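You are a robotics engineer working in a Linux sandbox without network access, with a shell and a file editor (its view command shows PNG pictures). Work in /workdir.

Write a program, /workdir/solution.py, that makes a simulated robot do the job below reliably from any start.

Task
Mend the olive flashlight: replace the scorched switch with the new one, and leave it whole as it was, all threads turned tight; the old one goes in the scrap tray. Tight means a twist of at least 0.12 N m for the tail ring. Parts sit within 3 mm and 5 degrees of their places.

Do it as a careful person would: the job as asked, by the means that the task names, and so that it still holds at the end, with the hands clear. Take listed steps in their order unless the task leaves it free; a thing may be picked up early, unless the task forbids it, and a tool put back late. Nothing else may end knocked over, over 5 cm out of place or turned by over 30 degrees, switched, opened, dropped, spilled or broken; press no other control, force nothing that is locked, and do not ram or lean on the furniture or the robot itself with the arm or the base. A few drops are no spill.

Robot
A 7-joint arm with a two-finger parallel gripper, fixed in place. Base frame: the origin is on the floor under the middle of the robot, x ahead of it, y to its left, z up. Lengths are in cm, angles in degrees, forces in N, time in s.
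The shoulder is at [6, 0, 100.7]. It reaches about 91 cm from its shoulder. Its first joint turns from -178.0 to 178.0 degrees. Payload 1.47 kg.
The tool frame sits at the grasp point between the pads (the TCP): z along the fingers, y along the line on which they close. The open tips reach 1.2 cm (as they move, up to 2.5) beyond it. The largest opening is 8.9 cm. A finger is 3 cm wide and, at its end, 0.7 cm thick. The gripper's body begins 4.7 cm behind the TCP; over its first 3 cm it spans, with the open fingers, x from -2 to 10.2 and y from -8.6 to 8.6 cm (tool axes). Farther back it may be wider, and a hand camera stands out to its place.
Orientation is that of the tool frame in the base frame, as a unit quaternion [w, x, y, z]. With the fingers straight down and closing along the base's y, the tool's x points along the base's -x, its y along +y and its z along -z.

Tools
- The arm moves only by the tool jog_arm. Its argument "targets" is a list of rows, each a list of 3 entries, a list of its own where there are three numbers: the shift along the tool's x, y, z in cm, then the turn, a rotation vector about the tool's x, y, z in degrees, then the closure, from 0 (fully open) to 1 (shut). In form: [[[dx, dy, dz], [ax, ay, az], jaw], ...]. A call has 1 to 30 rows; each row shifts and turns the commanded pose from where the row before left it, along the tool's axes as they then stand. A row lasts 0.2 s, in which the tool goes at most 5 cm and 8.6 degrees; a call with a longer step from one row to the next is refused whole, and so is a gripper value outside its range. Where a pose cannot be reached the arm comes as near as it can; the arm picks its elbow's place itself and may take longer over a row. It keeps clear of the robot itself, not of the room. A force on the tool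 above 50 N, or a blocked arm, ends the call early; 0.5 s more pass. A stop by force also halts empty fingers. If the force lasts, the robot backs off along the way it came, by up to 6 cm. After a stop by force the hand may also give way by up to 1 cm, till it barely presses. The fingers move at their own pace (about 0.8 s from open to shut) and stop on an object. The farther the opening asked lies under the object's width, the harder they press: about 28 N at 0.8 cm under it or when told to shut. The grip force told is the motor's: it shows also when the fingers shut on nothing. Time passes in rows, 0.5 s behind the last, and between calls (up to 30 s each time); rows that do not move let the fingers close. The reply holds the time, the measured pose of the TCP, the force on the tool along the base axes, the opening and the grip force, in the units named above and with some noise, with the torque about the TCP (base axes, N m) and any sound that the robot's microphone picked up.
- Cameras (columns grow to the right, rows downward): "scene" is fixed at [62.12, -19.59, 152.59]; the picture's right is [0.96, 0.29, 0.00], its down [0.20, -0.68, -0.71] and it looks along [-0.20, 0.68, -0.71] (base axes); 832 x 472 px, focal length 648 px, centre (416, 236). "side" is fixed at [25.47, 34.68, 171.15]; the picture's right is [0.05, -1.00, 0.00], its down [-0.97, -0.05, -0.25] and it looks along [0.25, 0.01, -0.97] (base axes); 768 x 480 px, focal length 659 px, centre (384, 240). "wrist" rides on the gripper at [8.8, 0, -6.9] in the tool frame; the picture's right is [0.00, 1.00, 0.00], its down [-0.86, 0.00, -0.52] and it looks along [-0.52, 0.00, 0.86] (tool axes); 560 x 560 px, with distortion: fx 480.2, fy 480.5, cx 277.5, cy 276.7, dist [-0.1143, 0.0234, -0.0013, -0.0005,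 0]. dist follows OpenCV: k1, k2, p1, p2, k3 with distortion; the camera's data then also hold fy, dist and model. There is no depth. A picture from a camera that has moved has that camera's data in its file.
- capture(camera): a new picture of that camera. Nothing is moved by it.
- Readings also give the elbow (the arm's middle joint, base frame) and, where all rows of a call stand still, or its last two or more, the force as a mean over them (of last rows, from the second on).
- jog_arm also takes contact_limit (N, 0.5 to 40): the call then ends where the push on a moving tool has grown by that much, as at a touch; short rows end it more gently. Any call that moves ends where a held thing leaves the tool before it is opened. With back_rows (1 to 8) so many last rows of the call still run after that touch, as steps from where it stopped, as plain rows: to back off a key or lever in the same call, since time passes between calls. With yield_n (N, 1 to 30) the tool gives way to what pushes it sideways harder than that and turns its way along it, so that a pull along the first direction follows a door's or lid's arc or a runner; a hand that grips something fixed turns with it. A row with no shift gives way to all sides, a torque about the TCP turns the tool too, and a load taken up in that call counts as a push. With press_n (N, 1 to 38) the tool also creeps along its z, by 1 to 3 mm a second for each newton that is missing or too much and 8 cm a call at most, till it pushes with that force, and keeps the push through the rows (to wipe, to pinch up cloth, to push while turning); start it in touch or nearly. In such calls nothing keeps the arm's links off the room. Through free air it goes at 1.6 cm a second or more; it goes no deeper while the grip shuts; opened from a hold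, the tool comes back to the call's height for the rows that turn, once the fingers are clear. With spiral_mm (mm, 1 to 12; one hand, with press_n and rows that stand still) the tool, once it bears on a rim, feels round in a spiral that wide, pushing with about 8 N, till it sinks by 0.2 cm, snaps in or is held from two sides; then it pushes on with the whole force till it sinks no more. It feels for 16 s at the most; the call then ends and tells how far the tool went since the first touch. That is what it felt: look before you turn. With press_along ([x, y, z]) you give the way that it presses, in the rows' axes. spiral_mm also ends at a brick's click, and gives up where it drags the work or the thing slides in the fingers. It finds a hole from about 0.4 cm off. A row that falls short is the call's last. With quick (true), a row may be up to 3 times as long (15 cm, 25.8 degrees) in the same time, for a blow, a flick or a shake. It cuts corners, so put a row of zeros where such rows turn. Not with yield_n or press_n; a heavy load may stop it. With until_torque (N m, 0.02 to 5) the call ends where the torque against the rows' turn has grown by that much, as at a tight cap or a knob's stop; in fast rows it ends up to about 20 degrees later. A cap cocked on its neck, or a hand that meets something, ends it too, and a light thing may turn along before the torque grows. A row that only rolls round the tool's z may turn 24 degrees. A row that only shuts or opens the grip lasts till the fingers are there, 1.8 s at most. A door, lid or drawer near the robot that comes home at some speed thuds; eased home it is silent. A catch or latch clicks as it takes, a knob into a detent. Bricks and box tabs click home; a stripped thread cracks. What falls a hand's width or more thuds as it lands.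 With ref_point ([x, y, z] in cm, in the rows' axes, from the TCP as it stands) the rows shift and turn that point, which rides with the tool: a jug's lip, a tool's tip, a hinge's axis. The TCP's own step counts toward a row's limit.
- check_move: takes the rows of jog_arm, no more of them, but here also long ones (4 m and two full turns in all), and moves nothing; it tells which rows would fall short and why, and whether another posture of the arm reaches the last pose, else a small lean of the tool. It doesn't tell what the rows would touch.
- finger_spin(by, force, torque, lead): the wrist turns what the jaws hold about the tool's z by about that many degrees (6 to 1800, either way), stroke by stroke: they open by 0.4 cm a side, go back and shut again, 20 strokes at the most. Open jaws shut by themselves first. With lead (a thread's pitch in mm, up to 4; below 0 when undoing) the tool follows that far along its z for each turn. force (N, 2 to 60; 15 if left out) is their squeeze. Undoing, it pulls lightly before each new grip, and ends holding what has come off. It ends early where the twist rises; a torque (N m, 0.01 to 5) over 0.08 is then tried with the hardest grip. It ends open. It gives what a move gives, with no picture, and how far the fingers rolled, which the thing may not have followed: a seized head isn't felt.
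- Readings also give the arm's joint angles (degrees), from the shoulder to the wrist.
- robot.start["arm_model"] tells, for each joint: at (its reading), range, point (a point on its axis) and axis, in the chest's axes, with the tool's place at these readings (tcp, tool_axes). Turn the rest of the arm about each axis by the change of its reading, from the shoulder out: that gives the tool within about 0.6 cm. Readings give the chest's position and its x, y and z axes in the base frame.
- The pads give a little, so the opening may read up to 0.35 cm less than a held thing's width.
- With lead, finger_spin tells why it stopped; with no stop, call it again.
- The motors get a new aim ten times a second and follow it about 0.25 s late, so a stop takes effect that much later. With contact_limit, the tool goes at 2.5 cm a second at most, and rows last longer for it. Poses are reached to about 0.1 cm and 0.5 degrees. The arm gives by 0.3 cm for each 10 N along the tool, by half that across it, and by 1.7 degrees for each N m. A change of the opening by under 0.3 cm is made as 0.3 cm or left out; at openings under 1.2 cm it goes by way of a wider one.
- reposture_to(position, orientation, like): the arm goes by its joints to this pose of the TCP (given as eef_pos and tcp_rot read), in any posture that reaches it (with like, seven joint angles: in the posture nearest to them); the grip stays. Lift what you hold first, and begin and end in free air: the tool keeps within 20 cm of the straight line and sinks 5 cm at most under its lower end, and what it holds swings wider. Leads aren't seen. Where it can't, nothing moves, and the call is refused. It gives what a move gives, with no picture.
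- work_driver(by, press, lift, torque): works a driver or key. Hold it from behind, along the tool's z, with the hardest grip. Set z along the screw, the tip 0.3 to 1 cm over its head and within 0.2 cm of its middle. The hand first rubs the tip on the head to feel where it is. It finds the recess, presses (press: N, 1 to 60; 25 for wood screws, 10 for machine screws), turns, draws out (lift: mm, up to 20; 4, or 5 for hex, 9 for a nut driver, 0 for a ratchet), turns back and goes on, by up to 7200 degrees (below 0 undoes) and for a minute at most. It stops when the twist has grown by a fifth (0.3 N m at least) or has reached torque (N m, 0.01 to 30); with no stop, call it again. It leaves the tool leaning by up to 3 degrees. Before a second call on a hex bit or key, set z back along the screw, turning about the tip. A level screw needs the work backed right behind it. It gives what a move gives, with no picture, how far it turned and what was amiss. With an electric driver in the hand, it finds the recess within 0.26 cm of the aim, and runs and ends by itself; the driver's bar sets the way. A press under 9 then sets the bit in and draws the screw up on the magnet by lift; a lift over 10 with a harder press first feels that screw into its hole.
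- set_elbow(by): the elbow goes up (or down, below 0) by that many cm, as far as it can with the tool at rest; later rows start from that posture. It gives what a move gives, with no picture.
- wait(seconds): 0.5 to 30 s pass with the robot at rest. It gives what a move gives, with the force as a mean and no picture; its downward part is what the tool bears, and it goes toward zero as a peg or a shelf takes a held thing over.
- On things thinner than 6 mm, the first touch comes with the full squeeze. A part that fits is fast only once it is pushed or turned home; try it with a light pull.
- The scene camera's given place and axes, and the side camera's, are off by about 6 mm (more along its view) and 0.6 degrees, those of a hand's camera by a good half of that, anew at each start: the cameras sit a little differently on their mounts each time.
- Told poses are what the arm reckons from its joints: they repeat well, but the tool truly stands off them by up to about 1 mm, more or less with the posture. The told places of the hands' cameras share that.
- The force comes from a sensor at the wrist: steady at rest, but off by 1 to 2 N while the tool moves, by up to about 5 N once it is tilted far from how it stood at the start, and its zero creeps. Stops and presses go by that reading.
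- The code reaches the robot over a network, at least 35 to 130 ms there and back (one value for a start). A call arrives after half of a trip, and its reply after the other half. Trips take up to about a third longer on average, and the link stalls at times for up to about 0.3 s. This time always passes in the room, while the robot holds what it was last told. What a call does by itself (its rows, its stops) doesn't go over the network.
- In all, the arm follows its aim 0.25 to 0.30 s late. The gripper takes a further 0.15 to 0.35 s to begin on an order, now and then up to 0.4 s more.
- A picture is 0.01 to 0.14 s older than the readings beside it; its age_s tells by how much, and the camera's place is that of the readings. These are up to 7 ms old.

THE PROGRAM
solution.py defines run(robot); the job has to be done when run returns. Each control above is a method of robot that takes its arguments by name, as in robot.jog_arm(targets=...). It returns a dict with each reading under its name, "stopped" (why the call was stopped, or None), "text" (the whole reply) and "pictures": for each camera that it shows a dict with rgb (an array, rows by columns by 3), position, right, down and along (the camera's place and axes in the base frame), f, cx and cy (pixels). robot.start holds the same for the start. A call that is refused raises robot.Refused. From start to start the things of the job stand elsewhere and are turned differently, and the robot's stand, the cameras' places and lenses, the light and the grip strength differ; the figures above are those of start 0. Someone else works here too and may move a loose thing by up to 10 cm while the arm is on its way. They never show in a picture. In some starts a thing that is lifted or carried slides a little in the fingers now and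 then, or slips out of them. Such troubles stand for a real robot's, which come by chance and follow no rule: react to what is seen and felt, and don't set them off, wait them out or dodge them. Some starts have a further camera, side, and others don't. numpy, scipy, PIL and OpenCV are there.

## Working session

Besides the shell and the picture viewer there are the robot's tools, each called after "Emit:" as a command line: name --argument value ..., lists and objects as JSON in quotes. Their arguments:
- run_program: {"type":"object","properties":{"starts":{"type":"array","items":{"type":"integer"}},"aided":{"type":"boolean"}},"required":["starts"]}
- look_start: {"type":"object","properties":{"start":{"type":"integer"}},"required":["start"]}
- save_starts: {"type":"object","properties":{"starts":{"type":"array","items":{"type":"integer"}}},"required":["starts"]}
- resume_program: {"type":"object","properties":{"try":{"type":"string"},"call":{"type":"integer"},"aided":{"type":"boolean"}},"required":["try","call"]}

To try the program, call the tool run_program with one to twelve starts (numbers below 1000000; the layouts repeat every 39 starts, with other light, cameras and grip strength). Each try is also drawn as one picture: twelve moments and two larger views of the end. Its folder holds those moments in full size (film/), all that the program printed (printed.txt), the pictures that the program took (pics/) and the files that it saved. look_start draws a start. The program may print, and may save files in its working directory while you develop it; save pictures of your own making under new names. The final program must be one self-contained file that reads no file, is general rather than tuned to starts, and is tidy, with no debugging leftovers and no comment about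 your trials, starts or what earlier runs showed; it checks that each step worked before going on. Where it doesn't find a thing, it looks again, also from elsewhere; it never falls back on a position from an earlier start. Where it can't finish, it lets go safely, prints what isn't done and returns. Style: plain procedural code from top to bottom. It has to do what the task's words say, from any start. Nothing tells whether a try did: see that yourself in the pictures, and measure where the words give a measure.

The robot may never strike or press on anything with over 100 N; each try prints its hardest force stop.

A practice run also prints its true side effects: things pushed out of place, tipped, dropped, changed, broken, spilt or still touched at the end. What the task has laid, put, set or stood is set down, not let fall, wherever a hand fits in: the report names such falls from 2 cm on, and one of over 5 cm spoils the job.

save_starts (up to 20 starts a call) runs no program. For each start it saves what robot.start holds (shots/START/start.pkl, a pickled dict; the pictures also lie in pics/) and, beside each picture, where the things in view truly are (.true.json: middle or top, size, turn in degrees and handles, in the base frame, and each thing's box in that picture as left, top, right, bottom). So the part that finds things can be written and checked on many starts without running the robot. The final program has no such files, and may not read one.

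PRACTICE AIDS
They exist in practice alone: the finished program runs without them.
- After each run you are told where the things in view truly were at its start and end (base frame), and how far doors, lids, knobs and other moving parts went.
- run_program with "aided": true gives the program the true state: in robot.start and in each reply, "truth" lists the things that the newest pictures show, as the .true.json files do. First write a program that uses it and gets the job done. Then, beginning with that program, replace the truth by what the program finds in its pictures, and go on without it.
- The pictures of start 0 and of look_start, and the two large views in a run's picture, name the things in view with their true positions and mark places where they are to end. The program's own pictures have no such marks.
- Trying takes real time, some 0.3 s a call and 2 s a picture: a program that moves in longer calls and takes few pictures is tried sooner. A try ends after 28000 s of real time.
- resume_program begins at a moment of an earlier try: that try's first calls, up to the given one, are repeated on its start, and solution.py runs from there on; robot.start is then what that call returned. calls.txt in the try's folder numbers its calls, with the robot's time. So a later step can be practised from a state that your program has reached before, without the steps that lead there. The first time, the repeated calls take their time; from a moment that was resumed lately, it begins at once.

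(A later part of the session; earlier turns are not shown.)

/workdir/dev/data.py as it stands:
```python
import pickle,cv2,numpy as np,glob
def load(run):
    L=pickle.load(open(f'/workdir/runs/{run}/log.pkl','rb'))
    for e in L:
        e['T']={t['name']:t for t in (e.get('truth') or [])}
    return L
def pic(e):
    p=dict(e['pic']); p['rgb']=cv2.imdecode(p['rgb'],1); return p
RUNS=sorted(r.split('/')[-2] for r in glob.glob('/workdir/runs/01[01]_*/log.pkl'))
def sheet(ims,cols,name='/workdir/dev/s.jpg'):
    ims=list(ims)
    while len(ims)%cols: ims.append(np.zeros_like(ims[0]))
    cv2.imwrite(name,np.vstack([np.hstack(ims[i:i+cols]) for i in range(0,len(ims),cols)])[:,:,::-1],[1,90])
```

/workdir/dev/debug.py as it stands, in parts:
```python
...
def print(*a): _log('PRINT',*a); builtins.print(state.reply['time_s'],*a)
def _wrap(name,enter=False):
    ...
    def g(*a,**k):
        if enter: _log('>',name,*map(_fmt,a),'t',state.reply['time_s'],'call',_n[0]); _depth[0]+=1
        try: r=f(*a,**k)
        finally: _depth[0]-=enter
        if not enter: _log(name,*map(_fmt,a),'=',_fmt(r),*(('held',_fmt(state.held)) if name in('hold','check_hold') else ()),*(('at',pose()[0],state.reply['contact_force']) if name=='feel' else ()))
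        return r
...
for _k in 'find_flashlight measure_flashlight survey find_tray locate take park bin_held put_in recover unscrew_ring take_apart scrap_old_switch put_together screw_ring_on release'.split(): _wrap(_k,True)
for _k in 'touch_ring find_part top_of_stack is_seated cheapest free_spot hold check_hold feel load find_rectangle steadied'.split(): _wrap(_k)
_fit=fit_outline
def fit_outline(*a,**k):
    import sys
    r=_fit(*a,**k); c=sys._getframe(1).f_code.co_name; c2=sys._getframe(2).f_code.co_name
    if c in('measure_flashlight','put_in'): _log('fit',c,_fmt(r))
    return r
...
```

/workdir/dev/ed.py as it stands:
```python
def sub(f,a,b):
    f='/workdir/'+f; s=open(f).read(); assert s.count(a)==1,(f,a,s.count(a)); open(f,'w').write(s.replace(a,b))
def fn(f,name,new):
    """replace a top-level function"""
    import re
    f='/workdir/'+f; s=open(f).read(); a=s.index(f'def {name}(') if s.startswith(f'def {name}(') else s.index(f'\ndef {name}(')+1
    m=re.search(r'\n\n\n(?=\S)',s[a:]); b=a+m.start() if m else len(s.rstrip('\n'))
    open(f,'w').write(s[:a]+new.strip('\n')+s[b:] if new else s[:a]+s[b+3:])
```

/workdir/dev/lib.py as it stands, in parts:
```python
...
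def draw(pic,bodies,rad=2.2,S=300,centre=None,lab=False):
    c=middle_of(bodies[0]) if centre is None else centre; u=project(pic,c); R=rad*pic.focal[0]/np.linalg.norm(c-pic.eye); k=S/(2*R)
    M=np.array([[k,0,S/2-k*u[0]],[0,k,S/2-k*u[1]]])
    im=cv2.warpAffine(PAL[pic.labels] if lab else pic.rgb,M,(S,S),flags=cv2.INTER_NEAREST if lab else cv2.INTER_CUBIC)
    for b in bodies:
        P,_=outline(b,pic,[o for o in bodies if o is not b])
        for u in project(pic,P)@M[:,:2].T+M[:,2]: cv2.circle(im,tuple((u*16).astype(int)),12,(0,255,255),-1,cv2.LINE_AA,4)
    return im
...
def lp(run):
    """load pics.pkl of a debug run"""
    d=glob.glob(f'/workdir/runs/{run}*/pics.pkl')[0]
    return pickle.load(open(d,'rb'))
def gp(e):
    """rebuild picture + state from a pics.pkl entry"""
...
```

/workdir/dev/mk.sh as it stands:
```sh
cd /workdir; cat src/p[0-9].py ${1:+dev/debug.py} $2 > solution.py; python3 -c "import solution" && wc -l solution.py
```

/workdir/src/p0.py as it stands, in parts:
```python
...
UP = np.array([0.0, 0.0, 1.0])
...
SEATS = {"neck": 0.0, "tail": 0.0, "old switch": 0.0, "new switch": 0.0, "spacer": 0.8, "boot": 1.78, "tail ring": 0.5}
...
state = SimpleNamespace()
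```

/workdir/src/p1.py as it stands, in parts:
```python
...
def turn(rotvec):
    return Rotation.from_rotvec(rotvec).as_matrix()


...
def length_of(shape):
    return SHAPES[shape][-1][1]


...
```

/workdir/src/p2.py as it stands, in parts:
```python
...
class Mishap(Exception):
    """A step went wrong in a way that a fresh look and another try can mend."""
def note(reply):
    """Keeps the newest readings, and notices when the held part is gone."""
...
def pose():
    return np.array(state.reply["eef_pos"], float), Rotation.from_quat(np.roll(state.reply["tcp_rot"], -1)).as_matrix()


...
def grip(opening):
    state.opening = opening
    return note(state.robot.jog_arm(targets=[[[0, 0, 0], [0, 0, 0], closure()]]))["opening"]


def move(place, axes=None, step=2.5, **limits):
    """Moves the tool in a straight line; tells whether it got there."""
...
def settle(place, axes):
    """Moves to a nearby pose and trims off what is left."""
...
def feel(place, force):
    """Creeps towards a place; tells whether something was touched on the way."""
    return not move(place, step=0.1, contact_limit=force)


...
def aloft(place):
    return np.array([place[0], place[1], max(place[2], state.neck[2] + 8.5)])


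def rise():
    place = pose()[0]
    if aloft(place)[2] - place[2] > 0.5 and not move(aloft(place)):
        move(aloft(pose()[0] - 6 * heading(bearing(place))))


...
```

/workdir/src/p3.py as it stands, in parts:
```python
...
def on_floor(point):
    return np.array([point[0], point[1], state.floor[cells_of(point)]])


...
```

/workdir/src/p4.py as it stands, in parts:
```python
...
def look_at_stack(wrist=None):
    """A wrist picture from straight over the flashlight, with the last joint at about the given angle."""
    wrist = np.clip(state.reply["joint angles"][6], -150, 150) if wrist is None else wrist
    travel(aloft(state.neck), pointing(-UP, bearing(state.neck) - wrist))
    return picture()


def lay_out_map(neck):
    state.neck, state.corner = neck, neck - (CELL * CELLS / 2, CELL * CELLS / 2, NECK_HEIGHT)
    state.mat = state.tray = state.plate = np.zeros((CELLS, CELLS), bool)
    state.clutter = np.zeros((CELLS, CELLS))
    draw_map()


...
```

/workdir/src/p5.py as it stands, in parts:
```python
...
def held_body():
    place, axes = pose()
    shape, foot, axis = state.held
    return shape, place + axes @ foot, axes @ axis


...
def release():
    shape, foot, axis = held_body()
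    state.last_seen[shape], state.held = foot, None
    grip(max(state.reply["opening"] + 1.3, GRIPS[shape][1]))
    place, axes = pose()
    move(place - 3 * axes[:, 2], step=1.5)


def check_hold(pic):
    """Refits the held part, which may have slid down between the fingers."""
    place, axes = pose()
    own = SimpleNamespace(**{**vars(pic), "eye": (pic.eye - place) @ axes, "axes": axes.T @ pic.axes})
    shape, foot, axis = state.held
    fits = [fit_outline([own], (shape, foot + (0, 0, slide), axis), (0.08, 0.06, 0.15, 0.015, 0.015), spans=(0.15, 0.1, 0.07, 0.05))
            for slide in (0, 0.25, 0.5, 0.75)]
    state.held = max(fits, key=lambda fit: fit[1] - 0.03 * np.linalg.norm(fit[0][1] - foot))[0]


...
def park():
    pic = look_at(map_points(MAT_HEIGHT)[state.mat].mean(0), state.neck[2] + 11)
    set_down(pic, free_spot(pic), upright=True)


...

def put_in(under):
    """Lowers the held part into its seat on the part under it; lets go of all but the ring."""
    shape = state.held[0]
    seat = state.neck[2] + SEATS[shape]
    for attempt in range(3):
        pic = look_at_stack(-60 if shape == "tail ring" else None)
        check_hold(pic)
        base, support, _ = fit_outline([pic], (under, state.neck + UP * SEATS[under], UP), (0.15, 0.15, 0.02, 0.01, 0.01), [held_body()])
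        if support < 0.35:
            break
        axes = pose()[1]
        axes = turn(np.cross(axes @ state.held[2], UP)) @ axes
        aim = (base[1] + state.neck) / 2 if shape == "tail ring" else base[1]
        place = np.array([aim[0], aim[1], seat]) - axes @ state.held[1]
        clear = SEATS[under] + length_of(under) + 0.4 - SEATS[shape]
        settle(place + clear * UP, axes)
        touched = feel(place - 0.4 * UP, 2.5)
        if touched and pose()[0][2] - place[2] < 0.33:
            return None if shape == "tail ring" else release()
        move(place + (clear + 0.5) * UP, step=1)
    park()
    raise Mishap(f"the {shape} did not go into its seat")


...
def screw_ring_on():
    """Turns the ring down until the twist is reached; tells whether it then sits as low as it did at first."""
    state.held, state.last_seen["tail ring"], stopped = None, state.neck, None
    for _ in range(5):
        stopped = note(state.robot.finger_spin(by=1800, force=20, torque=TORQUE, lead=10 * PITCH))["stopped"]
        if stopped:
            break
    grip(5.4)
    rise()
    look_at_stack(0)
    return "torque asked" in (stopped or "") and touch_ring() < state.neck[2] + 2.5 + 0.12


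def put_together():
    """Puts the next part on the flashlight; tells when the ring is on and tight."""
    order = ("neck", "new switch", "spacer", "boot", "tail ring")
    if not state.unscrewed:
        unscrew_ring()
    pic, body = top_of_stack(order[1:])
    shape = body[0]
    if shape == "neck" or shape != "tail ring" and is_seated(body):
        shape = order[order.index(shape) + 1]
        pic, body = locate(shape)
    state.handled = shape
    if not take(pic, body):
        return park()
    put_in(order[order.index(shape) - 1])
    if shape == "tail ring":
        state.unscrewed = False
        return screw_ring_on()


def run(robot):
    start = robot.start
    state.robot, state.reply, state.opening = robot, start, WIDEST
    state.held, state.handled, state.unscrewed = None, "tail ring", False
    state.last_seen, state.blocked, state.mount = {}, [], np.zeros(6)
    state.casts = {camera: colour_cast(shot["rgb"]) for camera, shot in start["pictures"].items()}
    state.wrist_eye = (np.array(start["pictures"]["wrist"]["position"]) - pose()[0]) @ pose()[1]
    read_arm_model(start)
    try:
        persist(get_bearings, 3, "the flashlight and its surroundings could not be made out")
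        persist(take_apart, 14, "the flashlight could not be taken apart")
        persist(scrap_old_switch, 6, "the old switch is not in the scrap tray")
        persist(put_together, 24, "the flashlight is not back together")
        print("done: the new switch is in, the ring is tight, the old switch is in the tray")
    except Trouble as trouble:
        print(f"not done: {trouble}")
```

```bash
cd /workdir && python3 - <<'EOF'
import sys; sys.path.insert(0,'dev')
from ed import *
fn('src/p5.py','check_hold','')
fn('src/p5.py','put_in','''
def put_in(under):
    """Lowers the held part into its seat on the part under it, and tries again where it catches on a rim.

    The part may have slid down between the fingers, so it can touch a little early and still be home.
    """
    shape, foot, axis = state.held
    clear = SEATS[under] + length_of(under) + 0.8 - SEATS[shape]
    for nudge in (0, 0, 0.07, -0.07):
        pic = look_at_stack(-60 if shape == "tail ring" else None)
        base, support, _ = fit_outline([pic], (under, state.neck + UP * SEATS[under], UP),
                                       (0.15, 0.15, 0.02, 0.01, 0.01), [held_body()])
        if support < 0.35:
            break
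        axes = turn(np.cross(pose()[1] @ axis, UP)) @ pose()[1]
        aim = (base[1] + state.neck) / 2 if shape == "tail ring" else base[1]
        place = np.array([*aim[:2], state.neck[2] + SEATS[shape]]) - axes @ (foot + (nudge, 0, 0))
        settle(place + clear * UP, axes)
        if any(feel(place + over * UP, 2.5) for over in (1.1, 0.6, -0.5)) and pose()[0][2] - place[2] < 0.62:
            return
        move(place + (clear + 0.5) * UP, step=1)
    raise Mishap(f"the {shape} did not go into its seat")
''')
fn('src/p5.py','recover','''
def free_hand():
    """Sets down what is held, opens the fingers and backs away."""
    for _ in range(3):
        try:
            if state.held:
                park()
        except Mishap as mishap:
            print(mishap)
    if state.held:
        feel(on_floor(pose()[0]) + 2 * UP, 2)
        release()
    if state.reply["opening"] < 5:
        grip(max(state.reply["opening"] + 1, 3.6))
    place, axes = pose()
    if place[2] < aloft(place)[2] - 3:
        move(place - 2.5 * axes[:, 2], step=1.5)
    rise()
''')
fn('src/p5.py','persist','''
def persist(step, tries):
    """Repeats a step until it tells that its aim is reached; tells whether it was."""
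    for _ in range(tries):
        try:
            if step():
                return True
        except (Mishap, Trouble, state.robot.Refused) as error:
            print(error)
            free_hand()
            if isinstance(error, Trouble):
                break
            note(state.robot.wait(seconds=2))
    return False
''')
sub('src/p5.py','''    put_in(order[order.index(shape) - 1])
    if shape == "tail ring":
        state.unscrewed = False
        return screw_ring_on()''','''    put_in(order[order.index(shape) - 1])
    if shape == "tail ring":
        return screw_ring_on()
    release()
    return False''')
sub('src/p5.py','''    state.held, state.last_seen["tail ring"], stopped = None, state.neck, None
''','''    state.held, state.unscrewed, stopped = None, False, None
''')
s=open('src/p5.py').read()
s=s[:s.index('    try:\n        persist(get_bearings')]+'''    lay_out_map(pose()[0] - 8.5 * UP)
    if not (persist(get_bearings, 3) and persist(take_apart, 14)):
        print("not done: the old switch is not out, the new one is not in, and the flashlight may be open")
        return
    persist(scrap_old_switch, 6)
    whole = persist(put_together, 24)
    scrapped = persist(scrap_old_switch, 4)
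    print("the flashlight is whole, with the new switch" if whole else "not done: the flashlight is not back together")
    print("the old switch is in the scrap tray" if scrapped else "not done: the old switch is not in the scrap tray")
'''
open('src/p5.py','w').write(s)
sub('dev/debug.py',' recover ',' free_hand ')
sub('dev/debug.py',' check_hold feel',' feel')
sub('dev/debug.py',"'touch_ring find_part top_of_stack","'touch_ring settle find_part top_of_stack")
sub('dev/debug.py',"if name=='feel' else","if name in('feel','settle') else")
EOF
sh dev/mk.sh d
```

```text
1275 solution.py
```

Emit:
run_program --starts '[1,4,27,38]' --aided true

```text
start 1: the program ran to its end; ended at 499 s after 294 calls; force stops 0; side effects: none; picture: runs/015_start1/film.png
truly, at the start (base frame, cm): new switch middle [46.2, 27.8, 77.1], turned 175.0 degrees; switch boot middle [58.3, 24.4, 90.4], turned -45.0 degrees; tail ring middle [58.3, 24.4, 89.1], turned -45.0 degrees; scrap top [64.1, 13.8, 76.5], turned -57.0 degrees
truly, at the end (base frame, cm): new switch middle [58.3, 24.4, 88.9], turned 172.0 degrees; switch boot middle [58.3, 24.4, 90.4], turned -48.0 degrees; tail ring middle [58.3, 24.4, 89.1], turned 113.0 degrees; scorched switch middle [64.3, 14.2, 77.5], turned -89.0 degrees; scrap top [64.1, 13.8, 76.5], turned -57.0 degrees; olive flashlight middle [58.3, 24.4, 82.8], turned -44.0 degrees; scrap tray middle [64.1, 13.8, 77.3], turned -57.0 degrees; alcohol bottle cap middle [82.0, 27.6, 89.4], turned -35.0 degrees; alcohol bottle middle [82.0, 27.6, 83.0], turned -35.0 degrees; fume fan switch middle [87.2, 26.7, 77.8], turned to -12.0 degrees (shut -12.0, open 12.0); fume fan rotor middle [93.0, 27.2, 86.2], turned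 to 0.0 degrees (shut 0.0, open 360.0); fume fan middle [93.3, 26.9, 84.5], turned -135.0 degrees; lab beaker middle [82.7, 38.2, 80.8], turned -45.0 degrees; repair board middle [46.5, 36.9, 76.8], turned -45.0 degrees; soldering iron cord middle [66.7, 45.6, 76.7]
truly, parts that move: fume fan rotor turns from 0 (shut) to 360 (open) degrees: 0 at the start, 0 to 0 on the way, 0 at the end; solder station heat dial turns from -120 (shut) to 120 (open) degrees: -120 at the start, -120 to -120 on the way, -120 at the end; fume fan switch turns from -12 (shut) to 12 (open) degrees: -12 at the start, -12 to -12 on the way, -12 at the end; solder station power switch turns from -12 (shut) to 12 (open) degrees: -12 at the start, -12 to -12 on the way, -12 at the end; top drawer unit drawer slides from 0 (shut) to 455 (open) mm: 0 at the start, 0 to 0 on the way, 0 at the end
499.1 the flashlight is whole, with the new switch
499.1 the old switch is in the scrap tray

start 4: the program ran to its end; ended at 527 s after 307 calls; force stops 0; side effects: none; picture: runs/015_start4/film.png
truly, at the start (base frame, cm): new switch middle [68.6, 37.9, 77.1], turned -76.0 degrees; switch boot middle [54.8, 35.0, 90.4], turned -45.0 degrees; tail ring middle [54.8, 35.0, 89.1], turned -45.0 degrees; scrap top [64.5, 25.4, 76.5], turned -56.0 degrees; olive flashlight middle [54.8, 35.0, 82.8], turned -45.0 degrees
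truly, at the end (base frame, cm): new switch middle [54.8, 35.0, 88.9], turned -109.0 degrees; switch boot middle [54.8, 35.0, 90.4], turned -41.0 degrees; tail ring middle [54.8, 35.0, 89.1], turned 121.0 degrees; scorched switch middle [64.7, 25.7, 77.5], turned -61.0 degrees; scrap top [64.5, 25.4, 76.5], turned -56.0 degrees; alcohol bottle cap middle [78.5, 38.2, 89.4], turned -35.0 degrees; olive flashlight middle [54.8, 35.0, 82.8], turned -44.0 degrees; scrap tray middle [64.5, 25.4, 77.3], turned -56.0 degrees; alcohol bottle middle [78.5, 38.2, 83.0], turned -35.0 degrees; fume fan rotor middle [89.5, 37.8, 86.2], turned to 0.0 degrees (shut 0.0, open 360.0); fume fan switch middle [83.6, 37.3, 77.8], turned to -12.0 degrees (shut -12.0, open 12.0); fume fan middle [89.8, 37.5, 84.5], turned -135.0 degrees; lab beaker middle [79.2, 48.8, 80.8], turned -45.0 degrees; repair board middle [47.9, 49.8, 76.8], turned -43.0 degrees; soldering iron cord middle [63.1, 56.2, 76.7]; solder station power switch middle [76.5, 56.2, 79.4], turned to -12.0 degrees (shut -12.0, open 12.0)
truly, parts that move: fume fan rotor turns from 0 (shut) to 360 (open) degrees: 0 at the start, 0 to 0 on the way, 0 at the end; solder station heat dial turns from -120 (shut) to 120 (open) degrees: -120 at the start, -120 to -120 on the way, -120 at the end; solder station power switch turns from -12 (shut) to 12 (open) degrees: -12 at the start, -12 to -12 on the way, -12 at the end; fume fan switch turns from -12 (shut) to 12 (open) degrees: -12 at the start, -12 to -12 on the way, -12 at the end
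526.5 the flashlight is whole, with the new switch
526.5 the old switch is in the scrap tray

start 27: the program ran to its end; ended at 527 s after 304 calls; force stops 0; side effects: none; picture: runs/015_start27/film.png
truly, at the start (base frame, cm): new switch middle [73.7, -14.9, 77.1], turned -145.0 degrees; switch boot middle [68.5, -9.0, 90.4], turned -90.0 degrees; tail ring middle [68.5, -9.0, 89.1], turned -90.0 degrees; scrap top [65.1, -25.1, 76.5], turned -93.0 degrees
truly, at the end (base frame, cm): new switch middle [68.5, -9.0, 88.9], turned 55.0 degrees; switch boot middle [68.5, -9.0, 90.4], turned -82.0 degrees; tail ring middle [68.5, -9.0, 89.1], turned -167.0 degrees; scorched switch middle [65.3, -25.2, 77.5], turned -105.0 degrees; scrap top [65.1, -25.1, 76.5], turned -93.0 degrees; scrap tray middle [65.1, -25.1, 77.3], turned -93.0 degrees; alcohol bottle cap middle [87.5, -23.5, 89.4], turned -80.0 degrees; olive flashlight middle [68.5, -9.0, 82.8], turned -90.0 degrees; alcohol bottle middle [87.5, -23.5, 83.0], turned -80.0 degrees; fume fan rotor middle [95.0, -31.6, 86.2], turned to 0.0 degrees (shut 0.0, open 360.0); fume fan middle [95.0, -32.0, 84.5], turned 180.0 degrees; lab beaker middle [95.5, -16.5, 80.8], turned -90.0 degrees; repair board middle [67.2, 8.8, 76.8], turned -102.0 degrees; soldering iron cord middle [89.3, 0.0, 76.7]; solder station power switch middle [98.8, -9.4, 79.4], turned to -12.0 degrees (shut -12.0, open 12.0); red plug middle [76.0, -58.0, 74.6], turned -90.0 degrees
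truly, parts that move: solder station heat dial turns from -120 (shut) to 120 (open) degrees: -120 at the start, -120 to -120 on the way, -120 at the end; solder station power switch turns from -12 (shut) to 12 (open) degrees: -12 at the start, -12 to -12 on the way, -12 at the end; fume fan rotor turns from 0 (shut) to 360 (open) degrees: 0 at the start, 0 to 0 on the way, 0 at the end; top drawer unit drawer slides from 0 (shut) to 455 (open) mm: 0 at the start, 0 to 0 on the way, 0 at the end
526.8 the flashlight is whole, with the new switch
526.8 the old switch is in the scrap tray

start 38: the program ran to its end; ended at 646 s after 376 calls; force stops 0; side effects: none; picture: runs/015_start38/film.png
truly, at the start (base frame, cm): new switch middle [48.3, 59.8, 77.1], turned -3.0 degrees; switch boot middle [61.9, 35.0, 90.4], turned -45.0 degrees; tail ring middle [61.9, 35.0, 89.1], turned -45.0 degrees; scrap top [72.6, 25.9, 76.5], turned -37.0 degrees
truly, at the end (base frame, cm): switch boot middle [61.8, 35.0, 90.4], turned -45.0 degrees; tail ring middle [61.9, 35.0, 89.1], turned -157.0 degrees; scorched switch middle [72.9, 26.5, 77.5], turned -89.0 degrees; scrap top [72.6, 25.9, 76.5], turned -37.0 degrees; olive flashlight middle [61.9, 35.0, 82.8], turned -44.0 degrees; alcohol bottle cap middle [85.5, 38.2, 89.4], turned -35.0 degrees; scrap tray middle [72.6, 25.9, 77.3], turned -37.0 degrees; alcohol bottle middle [85.5, 38.2, 83.0], turned -35.0 degrees; fume fan switch middle [90.7, 37.3, 77.8], turned to -12.0 degrees (shut -12.0, open 12.0); fume fan middle [96.9, 37.5, 84.5], turned -135.0 degrees; lab beaker middle [86.2, 48.8, 80.8], turned -45.0 degrees; repair board middle [48.9, 47.1, 76.8], turned -45.0 degrees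; soldering iron cord middle [70.2, 56.2, 76.7]; solder station power switch middle [83.5, 56.2, 79.4], turned to -12.0 degrees (shut -12.0, open 12.0); solder station heat dial middle [80.6, 57.9, 79.5], turned to -120.0 degrees (shut -120.0, open 120.0)
truly, parts that move: solder station heat dial turns from -120 (shut) to 120 (open) degrees: -120 at the start, -120 to -120 on the way, -120 at the end; fume fan switch turns from -12 (shut) to 12 (open) degrees: -12 at the start, -12 to -12 on the way, -12 at the end; solder station power switch turns from -12 (shut) to 12 (open) degrees: -12 at the start, -12 to -12 on the way, -12 at the end; fume fan rotor turns from 0 (shut) to 360 (open) degrees: 0 at the start, 0 to 0 on the way, 0 at the end; top drawer unit drawer slides from 0 (shut) to 455 (open) mm: 0 at the start, 0 to 0 on the way, 0 at the end
299.3 the fingers missed the new switch
375.7 the fingers missed the new switch
419.5 the new switch slipped from the fingers
645.9 the flashlight is whole, with the new switch
645.9 the old switch is in the scrap tray
```

```bash
cd /workdir && sed -n '/put_together/,$p' runs/015_start38/log.txt | cut -c1-230 | grep -v 'steadied\|settle' | head -90
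```

```text
 > put_together t 231.6 call 151
  pic27 wrist [61.98 34.97 96.49] op 2.81
  judged in_seat (0.65,(neck,[61.94 35.06 87.93],[-0.01  0.02  1.  ]))
  top_of_stack (new switch,spacer,boot,tail ring) = (pic27,(neck,[61.94 35.06 87.93],[-0.01  0.02  1.  ]))
  > locate new switch t 235.2 call 153
   cheapest list 2.80 = ([46.04 56.41 96.43],z[ 0.11  0.16 -0.98]y[0.86 0.49 0.18])
   pic28 wrist [46.06 56.42 96.54] op 2.81 |switch [48.3, 59.8, 77.1] 0
   find_part pic28 new switch = (0.76,(new switch,[48.38 59.78 76.14],[-0.02 -0.    1.  ]))
  > take pic28 (new switch,[48.38 59.78 76.14],[-0.02 -0.    1.  ]) t 237.0 call 155
   cheapest list 2.80 arr = ([48.15 59.66 79.02],z[ 0.15  0.09 -0.98]y[-0.5   0.87 -0.  ],-10)
   pic29 wrist [47.53 59.32 83.05] op 3.81 |switch [48.3, 59.8, 77.1] 0
   judged take (0.75,(new switch,[48.3  59.75 76.12],[ 0.01 -0.    1.  ]))
   hold (new switch,[48.3  59.75 76.13],[ 0. -0.  1.]) = None held (new switch,[0.27 0.   2.9 ],[-0.17 -0.   -0.99])
  > park t 257.7 call 168
   cheapest list 0.70 = ([49.14 47.06 98.93],z[ 0.  0. -1.]y[-0.34  0.94  0.  ])
   pic30 wrist [49.13 47.04 98.94] op 2.4 |switch [49.0, 47.0, 97.0] 10 |spacer [49.2, 42.8, 77.3] 0 |h boot [50.2, 46.9, 77.4] 0 |l ring [44.0, 45.4, 77.9] 0
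   free_spot pic30 = [47.54 50.17 76.73]
   cheapest list 3.70 arr = ([46.93 49.81 79.63],z[ 0.37  0.21 -0.91]y[-0.5   0.87  0.  ])
   feel [46.93 49.81 78.83] 2 = True at [47.03 49.76 79.61] [0.3, -0.9, -0.2]
   > release t 271.8 call 175
 > put_together t 274.3 call 177
  pic31 wrist [61.85 35.11 96.46] op 3.67
  judged in_seat (0.65,(neck,[61.94 35.06 87.91],[ 0.03 -0.03  1.  ]))
  top_of_stack (new switch,spacer,boot,tail ring) = (pic31,(neck,[61.94 35.06 87.91],[ 0.03 -0.03  1.  ]))
  > locate new switch t 278.9 call 180
   cheapest list 3.70 = ([47.88 50.26 96.43],z[ 0.  0. -1.]y[0. 1. 0.])
   pic32 wrist [47.76 50.38 96.4 ] op 3.67 |switch [47.3, 50.1, 77.7] 33 |h boot [50.2, 46.9, 77.4] 0
   find_part pic32 new switch = (0.77,(new switch,[47.85 50.31 77.03],[-0.52 -0.18  0.84]))
  > take pic32 (new switch,[47.85 50.31 77.03],[-0.52 -0.18  0.84]) t 281.8 call 182
   cheapest list 2.80 arr = ([45.84 49.61 80.28],z[ 0.52  0.18 -0.84]y[ 0.68 -0.68  0.27],0)
   pic33 wrist [43.78 48.97 83.66] op 2.75 |switch [47.3, 50.1, 77.7] 33 |l ring [44.0, 45.4, 77.9] 0
   judged take (0.76,(new switch,[47.88 50.31 77.02],[-0.53 -0.17  0.83]))
 PRINT the fingers missed the new switch
 > free_hand t 299.3 call 192
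 > put_together t 306.6 call 196
  pic34 wrist [62.01 35.03 96.42] op 3.56
  judged in_seat (0.61,(neck,[61.9  35.08 87.95],[ 0.01 -0.01  1.  ]))
  top_of_stack (new switch,spacer,boot,tail ring) = (pic34,(neck,[61.9  35.08 87.95],[ 0.01 -0.01  1.  ]))
  > locate new switch t 308.6 call 198
   cheapest list 3.60 = ([47.32 50.12 96.43],z[ 0.  0. -1.]y[ 0.34 -0.94  0.  ])
   pic35 wrist [47.51 50.01 96.42] op 3.56 |switch [47.6, 49.7, 77.7] 33 |h boot [50.2, 46.9, 77.4] 0 |l ring [44.0, 45.4, 77.9] 0
   find_part pic35 new switch = (0.60,(new switch,[48.12 50.09 77.02],[-0.41 -0.34  0.85]))
  > take pic35 (new switch,[48.12 50.09 77.02],[-0.41 -0.34  0.85]) t 312.4 call 200
   cheapest list 2.80 arr = ([47.57 50.01 79.77],z[ 0.12 -0.07 -0.99]y[ 0.78 -0.61  0.14],-30)
   pic36 wrist [47.08 50.26 83.66] op 3.83 |switch [47.6, 49.7, 77.7] 33 |h boot [50.2, 46.9, 77.4] 0 |l ring [44.0, 45.4, 77.9] 0
   judged take (0.56,(new switch,[48.09 50.21 77.  ],[-0.39 -0.36  0.85]))
   hold (new switch,[48.09 50.21 77.  ],[-0.39 -0.36  0.85]) = None held (new switch,[0.34 0.   2.7 ],[-0.5  -0.   -0.87])
  > park t 333.6 call 213
   cheapest list 0.70 = ([49.14 47.06 98.93],z[ 0.  0. -1.]y[ 0.64 -0.77  0.  ])
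   pic37 wrist [49.04 47.08 98.7 ] op 2.35 |switch [49.0, 46.8, 96.9] 31 |spacer [49.2, 42.8, 77.3] 0 |h boot [50.2, 46.9, 77.4] 0 |l ring [44.0, 45.4, 77.9] 0
   free_spot pic37 = [47.04 49.67 76.73]
   cheapest list 3.65 arr = ([47.53 49.67 79.64],z[-0.17  0.   -0.98]y[ 0. -1.  0.])
   feel [47.53 49.67 78.84] 2 = True at [47.56 49.71 79.86] [0.2, 0.6, 0.3]
   > release t 347.1 call 220
 > put_together t 349.4 call 222
  pic38 wrist [62.01 34.94 96.36] op 3.67
  judged in_seat (0.59,(neck,[61.91 35.09 87.94],[ 0.01 -0.01  1.  ]))
  top_of_stack (new switch,spacer,boot,tail ring) = (pic38,(neck,[61.91 35.09 87.94],[ 0.01 -0.01  1.  ]))
  > locate new switch t 352.5 call 225
   cheapest list 3.65 = ([47.42 49.72 96.43],z[ 0.  0. -1.]y[ 0. -1.  0.])
   pic39 wrist [47.55 49.65 96.3 ] op 3.65 |switch [46.7, 49.8, 77.7] 33 |h boot [50.2, 46.9, 77.4] 0 |l ring [44.0, 45.4, 77.9] 0
   find_part pic39 new switch = (0.61,(new switch,[47.36 49.73 77.01],[-0.53  0.06  0.85]))
  > take pic39 (new switch,[47.36 49.73 77.01],[-0.53  0.06  0.85]) t 356.4 call 227
   cheapest list 2.80 arr = ([45.32 49.94 80.31],z[ 0.53 -0.06 -0.85]y[ 0.79 -0.34  0.51],0)
   pic40 wrist [43.2  50.26 83.73] op 2.75 |switch [46.7, 49.8, 77.7] 33 |l ring [44.0, 45.4, 77.9] 0
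   judged take (0.73,(new switch,[47.28 49.82 77.  ],[-0.54  0.07  0.84]))
   STOP jog_arm 375.7 [45.13, 50.11, 80.42] stopped in row 1: the held thing left the tool; the commanded pose is now the measured one None [0.1, -0.01, 0.05]
 PRINT the fingers missed the new switch
 > free_hand t 375.7 call 239
 > put_together t 382.8 call 243
  pic41 wrist [61.91 35.07 96.47] op 3.59
  judged in_seat (0.63,(neck,[61.92 35.04 87.94],[0.01 0.   1.  ]))
  top_of_stack (new switch,spacer,boot,tail ring) = (pic41,(neck,[61.92 35.04 87.94],[0.01 0.   1.  ]))
  > locate new switch t 384.4 call 245
   cheapest list 3.60 = ([46.82 49.78 96.43],z[ 0.  0. -1.]y[ 0.64 -0.77  0.  ])
   pic42 wrist [46.78 49.83 96.45] op 3.59 |switch [47.0, 49.8, 77.7] 34 |h boot [50.2, 46.9, 77.4] 0 |l ring [44.0, 45.4, 77.9] 0
   find_part pic42 new switch = (0.66,(new switch,[47.63 49.73 77.03],[-0.55  0.07  0.83]))
  > take pic42 (new switch,[47.63 49.73 77.03],[-0.55  0.07  0.83]) t 387.5 call 247
   cheapest list 2.80 arr = ([45.48 50.01 80.28],z[ 0.55 -0.07 -0.83]y[ 0.3  -0.91  0.28],0)
   pic43 wrist [43.23 50.23 83.62] op 2.81 |switch [47.0, 49.8, 77.7] 34 |l ring [44.0, 45.4, 77.9] 0
   judged take (0.72,(new switch,[47.59 49.78 77.01],[-0.55  0.08  0.83]))
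   hold (new switch,[47.59 49.78 77.01],[-0.55  0.08  0.83]) = None held (new switch,[-0.   -0.    4.06],[ 0. -0. -1.])
  > put_in neck t 406.9 call 260
   pic44 wrist [61.91 35.08 96.39] op 0.97 |switch [61.8, 35.0, 93.2] 11
   fit put_in ((neck,[61.91 35.06 87.93],[ 0. -0.  1.]),0.56,[])
   feel [61.91 35.06 93.09] 2.50 = False at [61.84 35.04 93.11] [0.2, 0.0, -0.1]
   feel [61.91 35.06 92.59] 2.50 = False at [61.92 35.09 92.62] [-0.3, 0.0, 0.1]
 PRINT the new switch slipped from the fingers
 > free_hand t 419.5 call 269
 > put_together t 425.4 call 273
```

View /workdir/runs/015_start38/film.png

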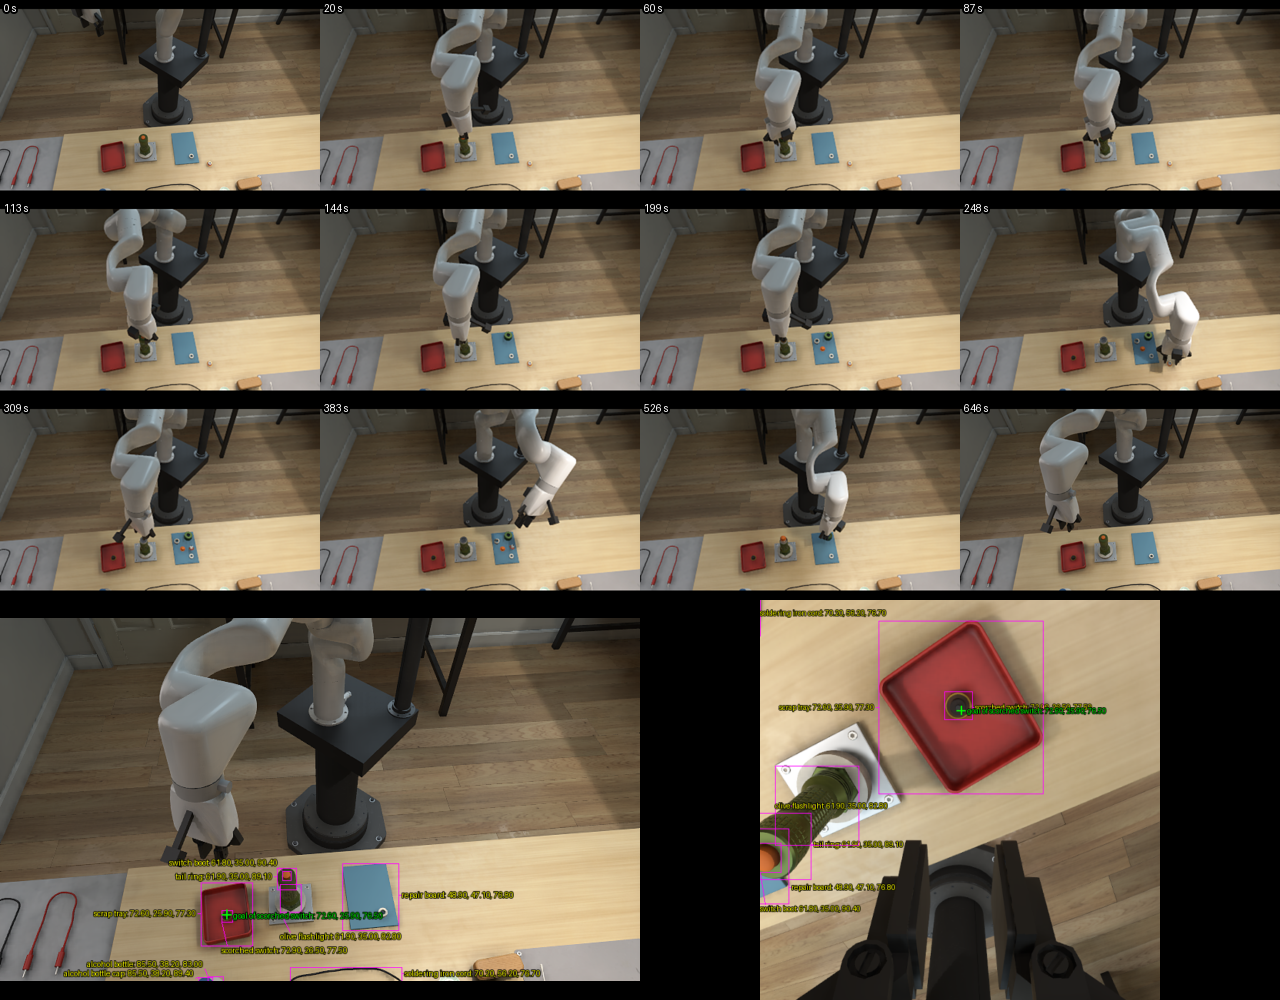

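```bash
cd /workdir && sed -n '/slipped/,$p' runs/015_start38/log.txt | cut -c1-200 | grep 'pic[0-9]* wrist\|is_seated\|STOP\|touch' | head -20; for s in 1 4 27; do echo == $s; sed -n '/locate new/,/put_in neck/p' runs/015_start$s/log.txt | cut -c1-200 | grep -v steadied| head -14; done; grep -h 'feel.*2.50 = True' runs/015*/log.txt | cut -c1-100
cat > dev/t25.py <<'EOF'
exec(open('/workdir/dev/lib.py').read())
L=lp('015_start38'); ims=[]
for i in (33,35,36,39,40,43):
    e=L[i]; pic=gp(e); t=e['T']['new switch']; c=np.array(t['centre'])
    ims.append(draw(pic,[],centre=c,S=300,rad=1.8))
sheet(ims,3)
EOF
python3 dev/t25.py
```

```text
  pic45 wrist [61.92 35.05 96.39] op 3.59 |switch [61.9, 35.0, 88.9] 0
  is_seated (new switch,[61.92 35.07 87.93],[-0. -0.  1.]) = True
   pic46 wrist [49.3  42.69 96.43] op 3.59 |spacer [49.2, 42.8, 77.3] 0 |h boot [50.2, 46.9, 77.4] 0 |l ring [44.0, 45.4, 77.9] 0
   pic47 wrist [49.2  42.85 83.54] op 3.59 |spacer [49.2, 42.8, 77.3] 0 |h boot [50.2, 46.9, 77.4] 0 |l ring [44.0, 45.4, 77.9] 0
   pic48 wrist [61.95 35.06 96.47] op 2.32 |switch [61.9, 35.0, 88.9] 0 |spacer [61.9, 35.0, 94.3] 0
   pic49 wrist [61.93 35.05 96.41] op 2.32 |switch [61.9, 35.0, 88.9] 0 |spacer [61.9, 34.9, 94.2] 0
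  pic50 wrist [61.9  35.04 96.5 ] op 3.65 |switch [61.9, 35.0, 88.9] 0 |spacer [61.9, 34.9, 89.3] 0
  is_seated (spacer,[61.97 34.97 88.69],[ 0.01 -0.    1.  ]) = True
   pic51 wrist [50.18 47.04 96.46] op 3.65 |h boot [50.2, 46.9, 77.4] 0
   pic52 wrist [50.34 47.04 84.01] op 3.05 |h boot [50.2, 46.9, 77.4] 0
   pic53 wrist [61.86 35.14 96.57] op 1.27 |switch [61.9, 35.0, 88.9] 0 |spacer [61.9, 34.9, 89.3] 0 |h boot [61.8, 35.2, 94.1] 0
  pic54 wrist [61.9  34.99 96.53] op 3.0 |switch [61.9, 35.0, 88.9] 0 |spacer [61.9, 34.9, 89.3] 0 |h boot [61.9, 35.0, 90.4] 0
  is_seated (boot,[62.   35.03 89.69],[-0.   -0.01  1.  ]) = True
   pic55 wrist [43.95 45.51 96.47] op 3.0 |l ring [44.0, 45.4, 77.9] 0
   pic56 wrist [44.04 45.41 83.46] op 5.0 |l ring [44.0, 45.4, 77.9] 0
   pic57 wrist [61.93 35.06 96.47] op 3.65 |switch [61.9, 35.0, 88.9] 0 |spacer [61.9, 34.9, 89.3] 0 |h boot [61.9, 35.0, 90.4] 0 |l ring [61.9, 35.0, 94.8] 0
   STOP finger_spin 629.8 [61.76, 35.16, 90.75] the twist at the wrist rose to the torque asked for 1085.0 [-0.02, 0.07, -0.02]
   pic58 wrist [61.95 35.02 96.43] op 5.43 |switch [61.8, 35.0, 88.9] 0 |h boot [61.8, 35.0, 90.4] 0 |l ring [61.9, 35.0, 89.1] 0
   touch_ring = 90.43
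   pic59 wrist [69.22 24.96 99.99] op 2.32 |switch [72.9, 26.5, 77.5] 0
== 1
  > locate new switch t 219.7 call 149
   cheapest list 2.80 = ([46.22 27.86 96.36],z[ 0.  0. -1.]y[0.98 0.17 0.  ])
   pic28 wrist [46.27 27.85 96.38] op 2.81 |switch [46.2, 27.8, 77.1] 34 |spacer [46.8, 32.9, 77.3] 0
   find_part pic28 new switch = (0.68,(new switch,[45.66 28.24 76.36],[ 0.45 -0.31  0.84]))
  > take pic28 (new switch,[45.66 28.24 76.36],[ 0.45 -0.31  0.84]) t 222.0 call 151
   cheapest list 2.80 arr = ([45.9  27.71 79.12],z[ 0.02  0.14 -0.99]y[0.37 0.92 0.14],-30)
   pic29 wrist [45.73 27.14 83.02] op 3.79 |switch [46.2, 27.8, 77.1] 34 |spacer [46.8, 32.9, 77.3] 0
   judged take (0.61,(new switch,[45.52 28.24 76.34],[ 0.45 -0.33  0.83]))
   settle [45.76 27.2  81.73] z[ 0.01  0.17 -0.99]y[0.38 0.91 0.16] = True at [45.72 27.14 81.76] [0.4, 0.1, -0.6]
   settle [45.78 27.64 79.17] z[ 0.01  0.17 -0.99]y[0.38 0.91 0.16] = True at [45.8  27.64 79.08] [0.2, 0.1, -0.2]
   hold (new switch,[45.52 28.24 76.34],[ 0.45 -0.33  0.83]) = None held (new switch,[ 0.33 -0.    2.8 ],[-0.5  -0.   -0.87])
  > park t 240.5 call 164
   cheapest list 0.70 = ([46.46 37.08 98.86],z[ 0.  0. -1.]y[0. 1. 0.])
   pic30 wrist [46.45 37.12 98.91] op 2.35 |switch [46.9, 37.0, 96.9] 30 |spacer [46.8, 32.9, 77.3] 0 |h boot [48.0, 37.1, 77.4] 0 |l ring [41.5, 35.4, 77.9] 0
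== 4
  > locate new switch t 224.6 call 153
   cheapest list 2.80 = ([65.11 35.78 96.36],z[ 0.17  0.1  -0.98]y[0.97 0.16 0.18])
   pic28 wrist [65.12 35.81 96.37] op 2.77 |switch [68.6, 37.9, 77.1] 0
   find_part pic28 new switch = (0.75,(new switch,[68.61 37.83 76.05],[-0.01  0.    1.  ]))
  > take pic28 (new switch,[68.61 37.83 76.05],[-0.01  0.    1.  ]) t 226.2 call 155
   cheapest list 2.80 arr = ([68.12 38.12 79.09],z[ 0.3  -0.17 -0.94]y[ 0.5   0.87 -0.  ],-20)
   pic29 wrist [66.94 38.8  82.85] op 3.76 |switch [68.6, 37.9, 77.1] 0
   judged take (0.67,(new switch,[68.5  37.81 76.03],[-0.    0.01  1.  ]))
   settle [67.22 38.55 81.53] z[ 0.3  -0.17 -0.94]y[ 0.5   0.87 -0.  ] = True at [67.19 38.6  81.53] [-0.1, -0.4, 0.3]
   settle [67.99 38.11 79.08] z[ 0.3  -0.17 -0.94]y[ 0.5   0.87 -0.  ] = True at [67.99 38.11 79.06] [0.1, -0.3, 0.2]
   hold (new switch,[68.47 37.83 76.06],[0. 0. 1.]) = None held (new switch,[ 0.51 -0.    2.97],[-0.34  0.   -0.94])
  > park t 244.0 call 167
   cheapest list 0.70 = ([47.89 49.46 98.86],z[ 0.  0. -1.]y[0.34 0.94 0.  ])
   pic30 wrist [48.09 49.35 98.76] op 2.36 |switch [48.0, 49.4, 96.7] 20 |spacer [47.8, 44.9, 77.3] 0 |h boot [48.9, 49.3, 77.4] 0 |l ring [42.8, 47.9, 77.9] 0
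== 27
  > locate new switch t 222.0 call 154
   cheapest list 2.80 = ([ 69.7  -14.18  96.42],z[ 0.19 -0.04 -0.98]y[ 0.97 -0.17  0.19])
   pic28 wrist [ 69.72 -14.34  96.47] op 2.8 |switch [73.7, -14.9, 77.1] 0
   find_part pic28 new switch = (0.72,(new switch,[ 73.76 -15.03  76.11],[0. 0. 1.]))
  > take pic28 (new switch,[ 73.76 -15.03  76.11],[0. 0. 1.]) t 223.7 call 156
   cheapest list 2.80 arr = ([ 73.11 -16.14  79.16],z[ 0.32  0.56 -0.77]y[ 0.87 -0.5  -0.  ],40)
   pic29 wrist [ 71.82 -18.31  82.26] op 3.79 |switch [73.7, -14.9, 77.1] 0
   judged take (0.80,(new switch,[ 73.75 -14.93  76.12],[-0.02 -0.01  1.  ]))
   settle [ 72.24 -17.5   81.15] z[ 0.32  0.56 -0.77]y[ 0.87 -0.5   0.  ] = True at [ 72.28 -17.52  81.17] [0.3, -0.3, -0.1]
   settle [ 73.08 -16.05  79.16] z[ 0.32  0.56 -0.77]y[ 0.87 -0.5   0.  ] = True at [ 73.1  -16.14  79.14] [0.3, -0.2, -0.3]
   hold (new switch,[ 73.72 -14.93  76.12],[-0. -0.  1.]) = None held (new switch,[-0.99 -0.    3.31],[ 0.64 -0.   -0.77])
  > park t 242.5 call 169
   cheapest list 0.70 = ([67.28  8.7  98.92],z[ 0.  0. -1.]y[0.87 0.5  0.  ])
   pic30 wrist [67.28  8.71 98.95] op 1.4 |switch [67.2, 8.8, 96.2] 26 |spacer [68.8, 6.1, 77.3] 0 |h boot [65.7, 12.4, 77.4] 0 |l ring [61.8, 7.2, 77.9] 0
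   feel [58.22 24.56 91.02] 2.50 = True at [58.21 24.58 91.58] [-0.2, -0.1, -0.1]
   feel [58.2  24.52 90.98] 2.50 = True at [58.22 24.44 91.41] [-0.1, -0.1, 0.0]
   feel [58.21 24.55 92.42] 2.50 = True at [58.27 24.62 92.92] [-0.1, -0.3, -0.2]
   feel [58.19 24.56 90.63] 2.50 = True at [58.25 24.49 91.04] [-0.1, -0.1, -0.2]
   feel [68.56 -9.03 91.12] 2.50 = True at [68.6  -9.09 91.75] [0.0, -0.1, 0.5]
   feel [68.42 -9.03 92.24] 2.50 = True at [68.42 -9.05 92.36] [0.2, 0.0, 0.0]
   feel [68.45 -9.03 91.14] 2.50 = True at [68.47 -9.03 91.57] [0.0, 0.0, 0.6]
   feel [68.5  -9.01 92.43] 2.50 = True at [68.52 -9.   92.95] [-0.1, -0.1, 0.2]
   feel [68.58 -8.96 90.77] 2.50 = True at [68.57 -8.98 91.54] [-0.2, -0.4, 0.4]
   feel [61.95 35.03 92.16] 2.50 = True at [62.01 35.08 92.3 ] [-0.1, 0.2, -0.2]
   feel [61.97 35.05 91.06] 2.50 = True at [61.93 35.04 91.5 ] [0.3, 0.3, 0.7]
   feel [61.97 34.99 92.49] 2.50 = True at [61.95 34.98 92.87] [-0.1, 0.0, 0.6]
   feel [61.96 35.03 90.78] 2.50 = True at [61.87 35.04 91.22] [0.0, 0.1, -0.1]
   feel [54.67 34.98 91.03] 2.50 = True at [54.63 35.01 91.54] [0.6, 0.1, 0.8]
   feel [54.78 34.76 92.2 ] 2.50 = True at [54.76 34.78 92.38] [0.2, -0.1, 0.0]
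   feel [54.73 34.83 91.1 ] 2.50 = True at [54.73 34.83 91.53] [0.1, -0.3, 0.7]
   feel [54.65 34.87 92.45] 2.50 = True at [54.68 34.94 92.94] [0.2, -0.2, 0.6]
   feel [54.69 34.97 90.67] 2.50 = True at [54.75 35.04 91.4 ] [0.0, 0.1, -0.1]
```

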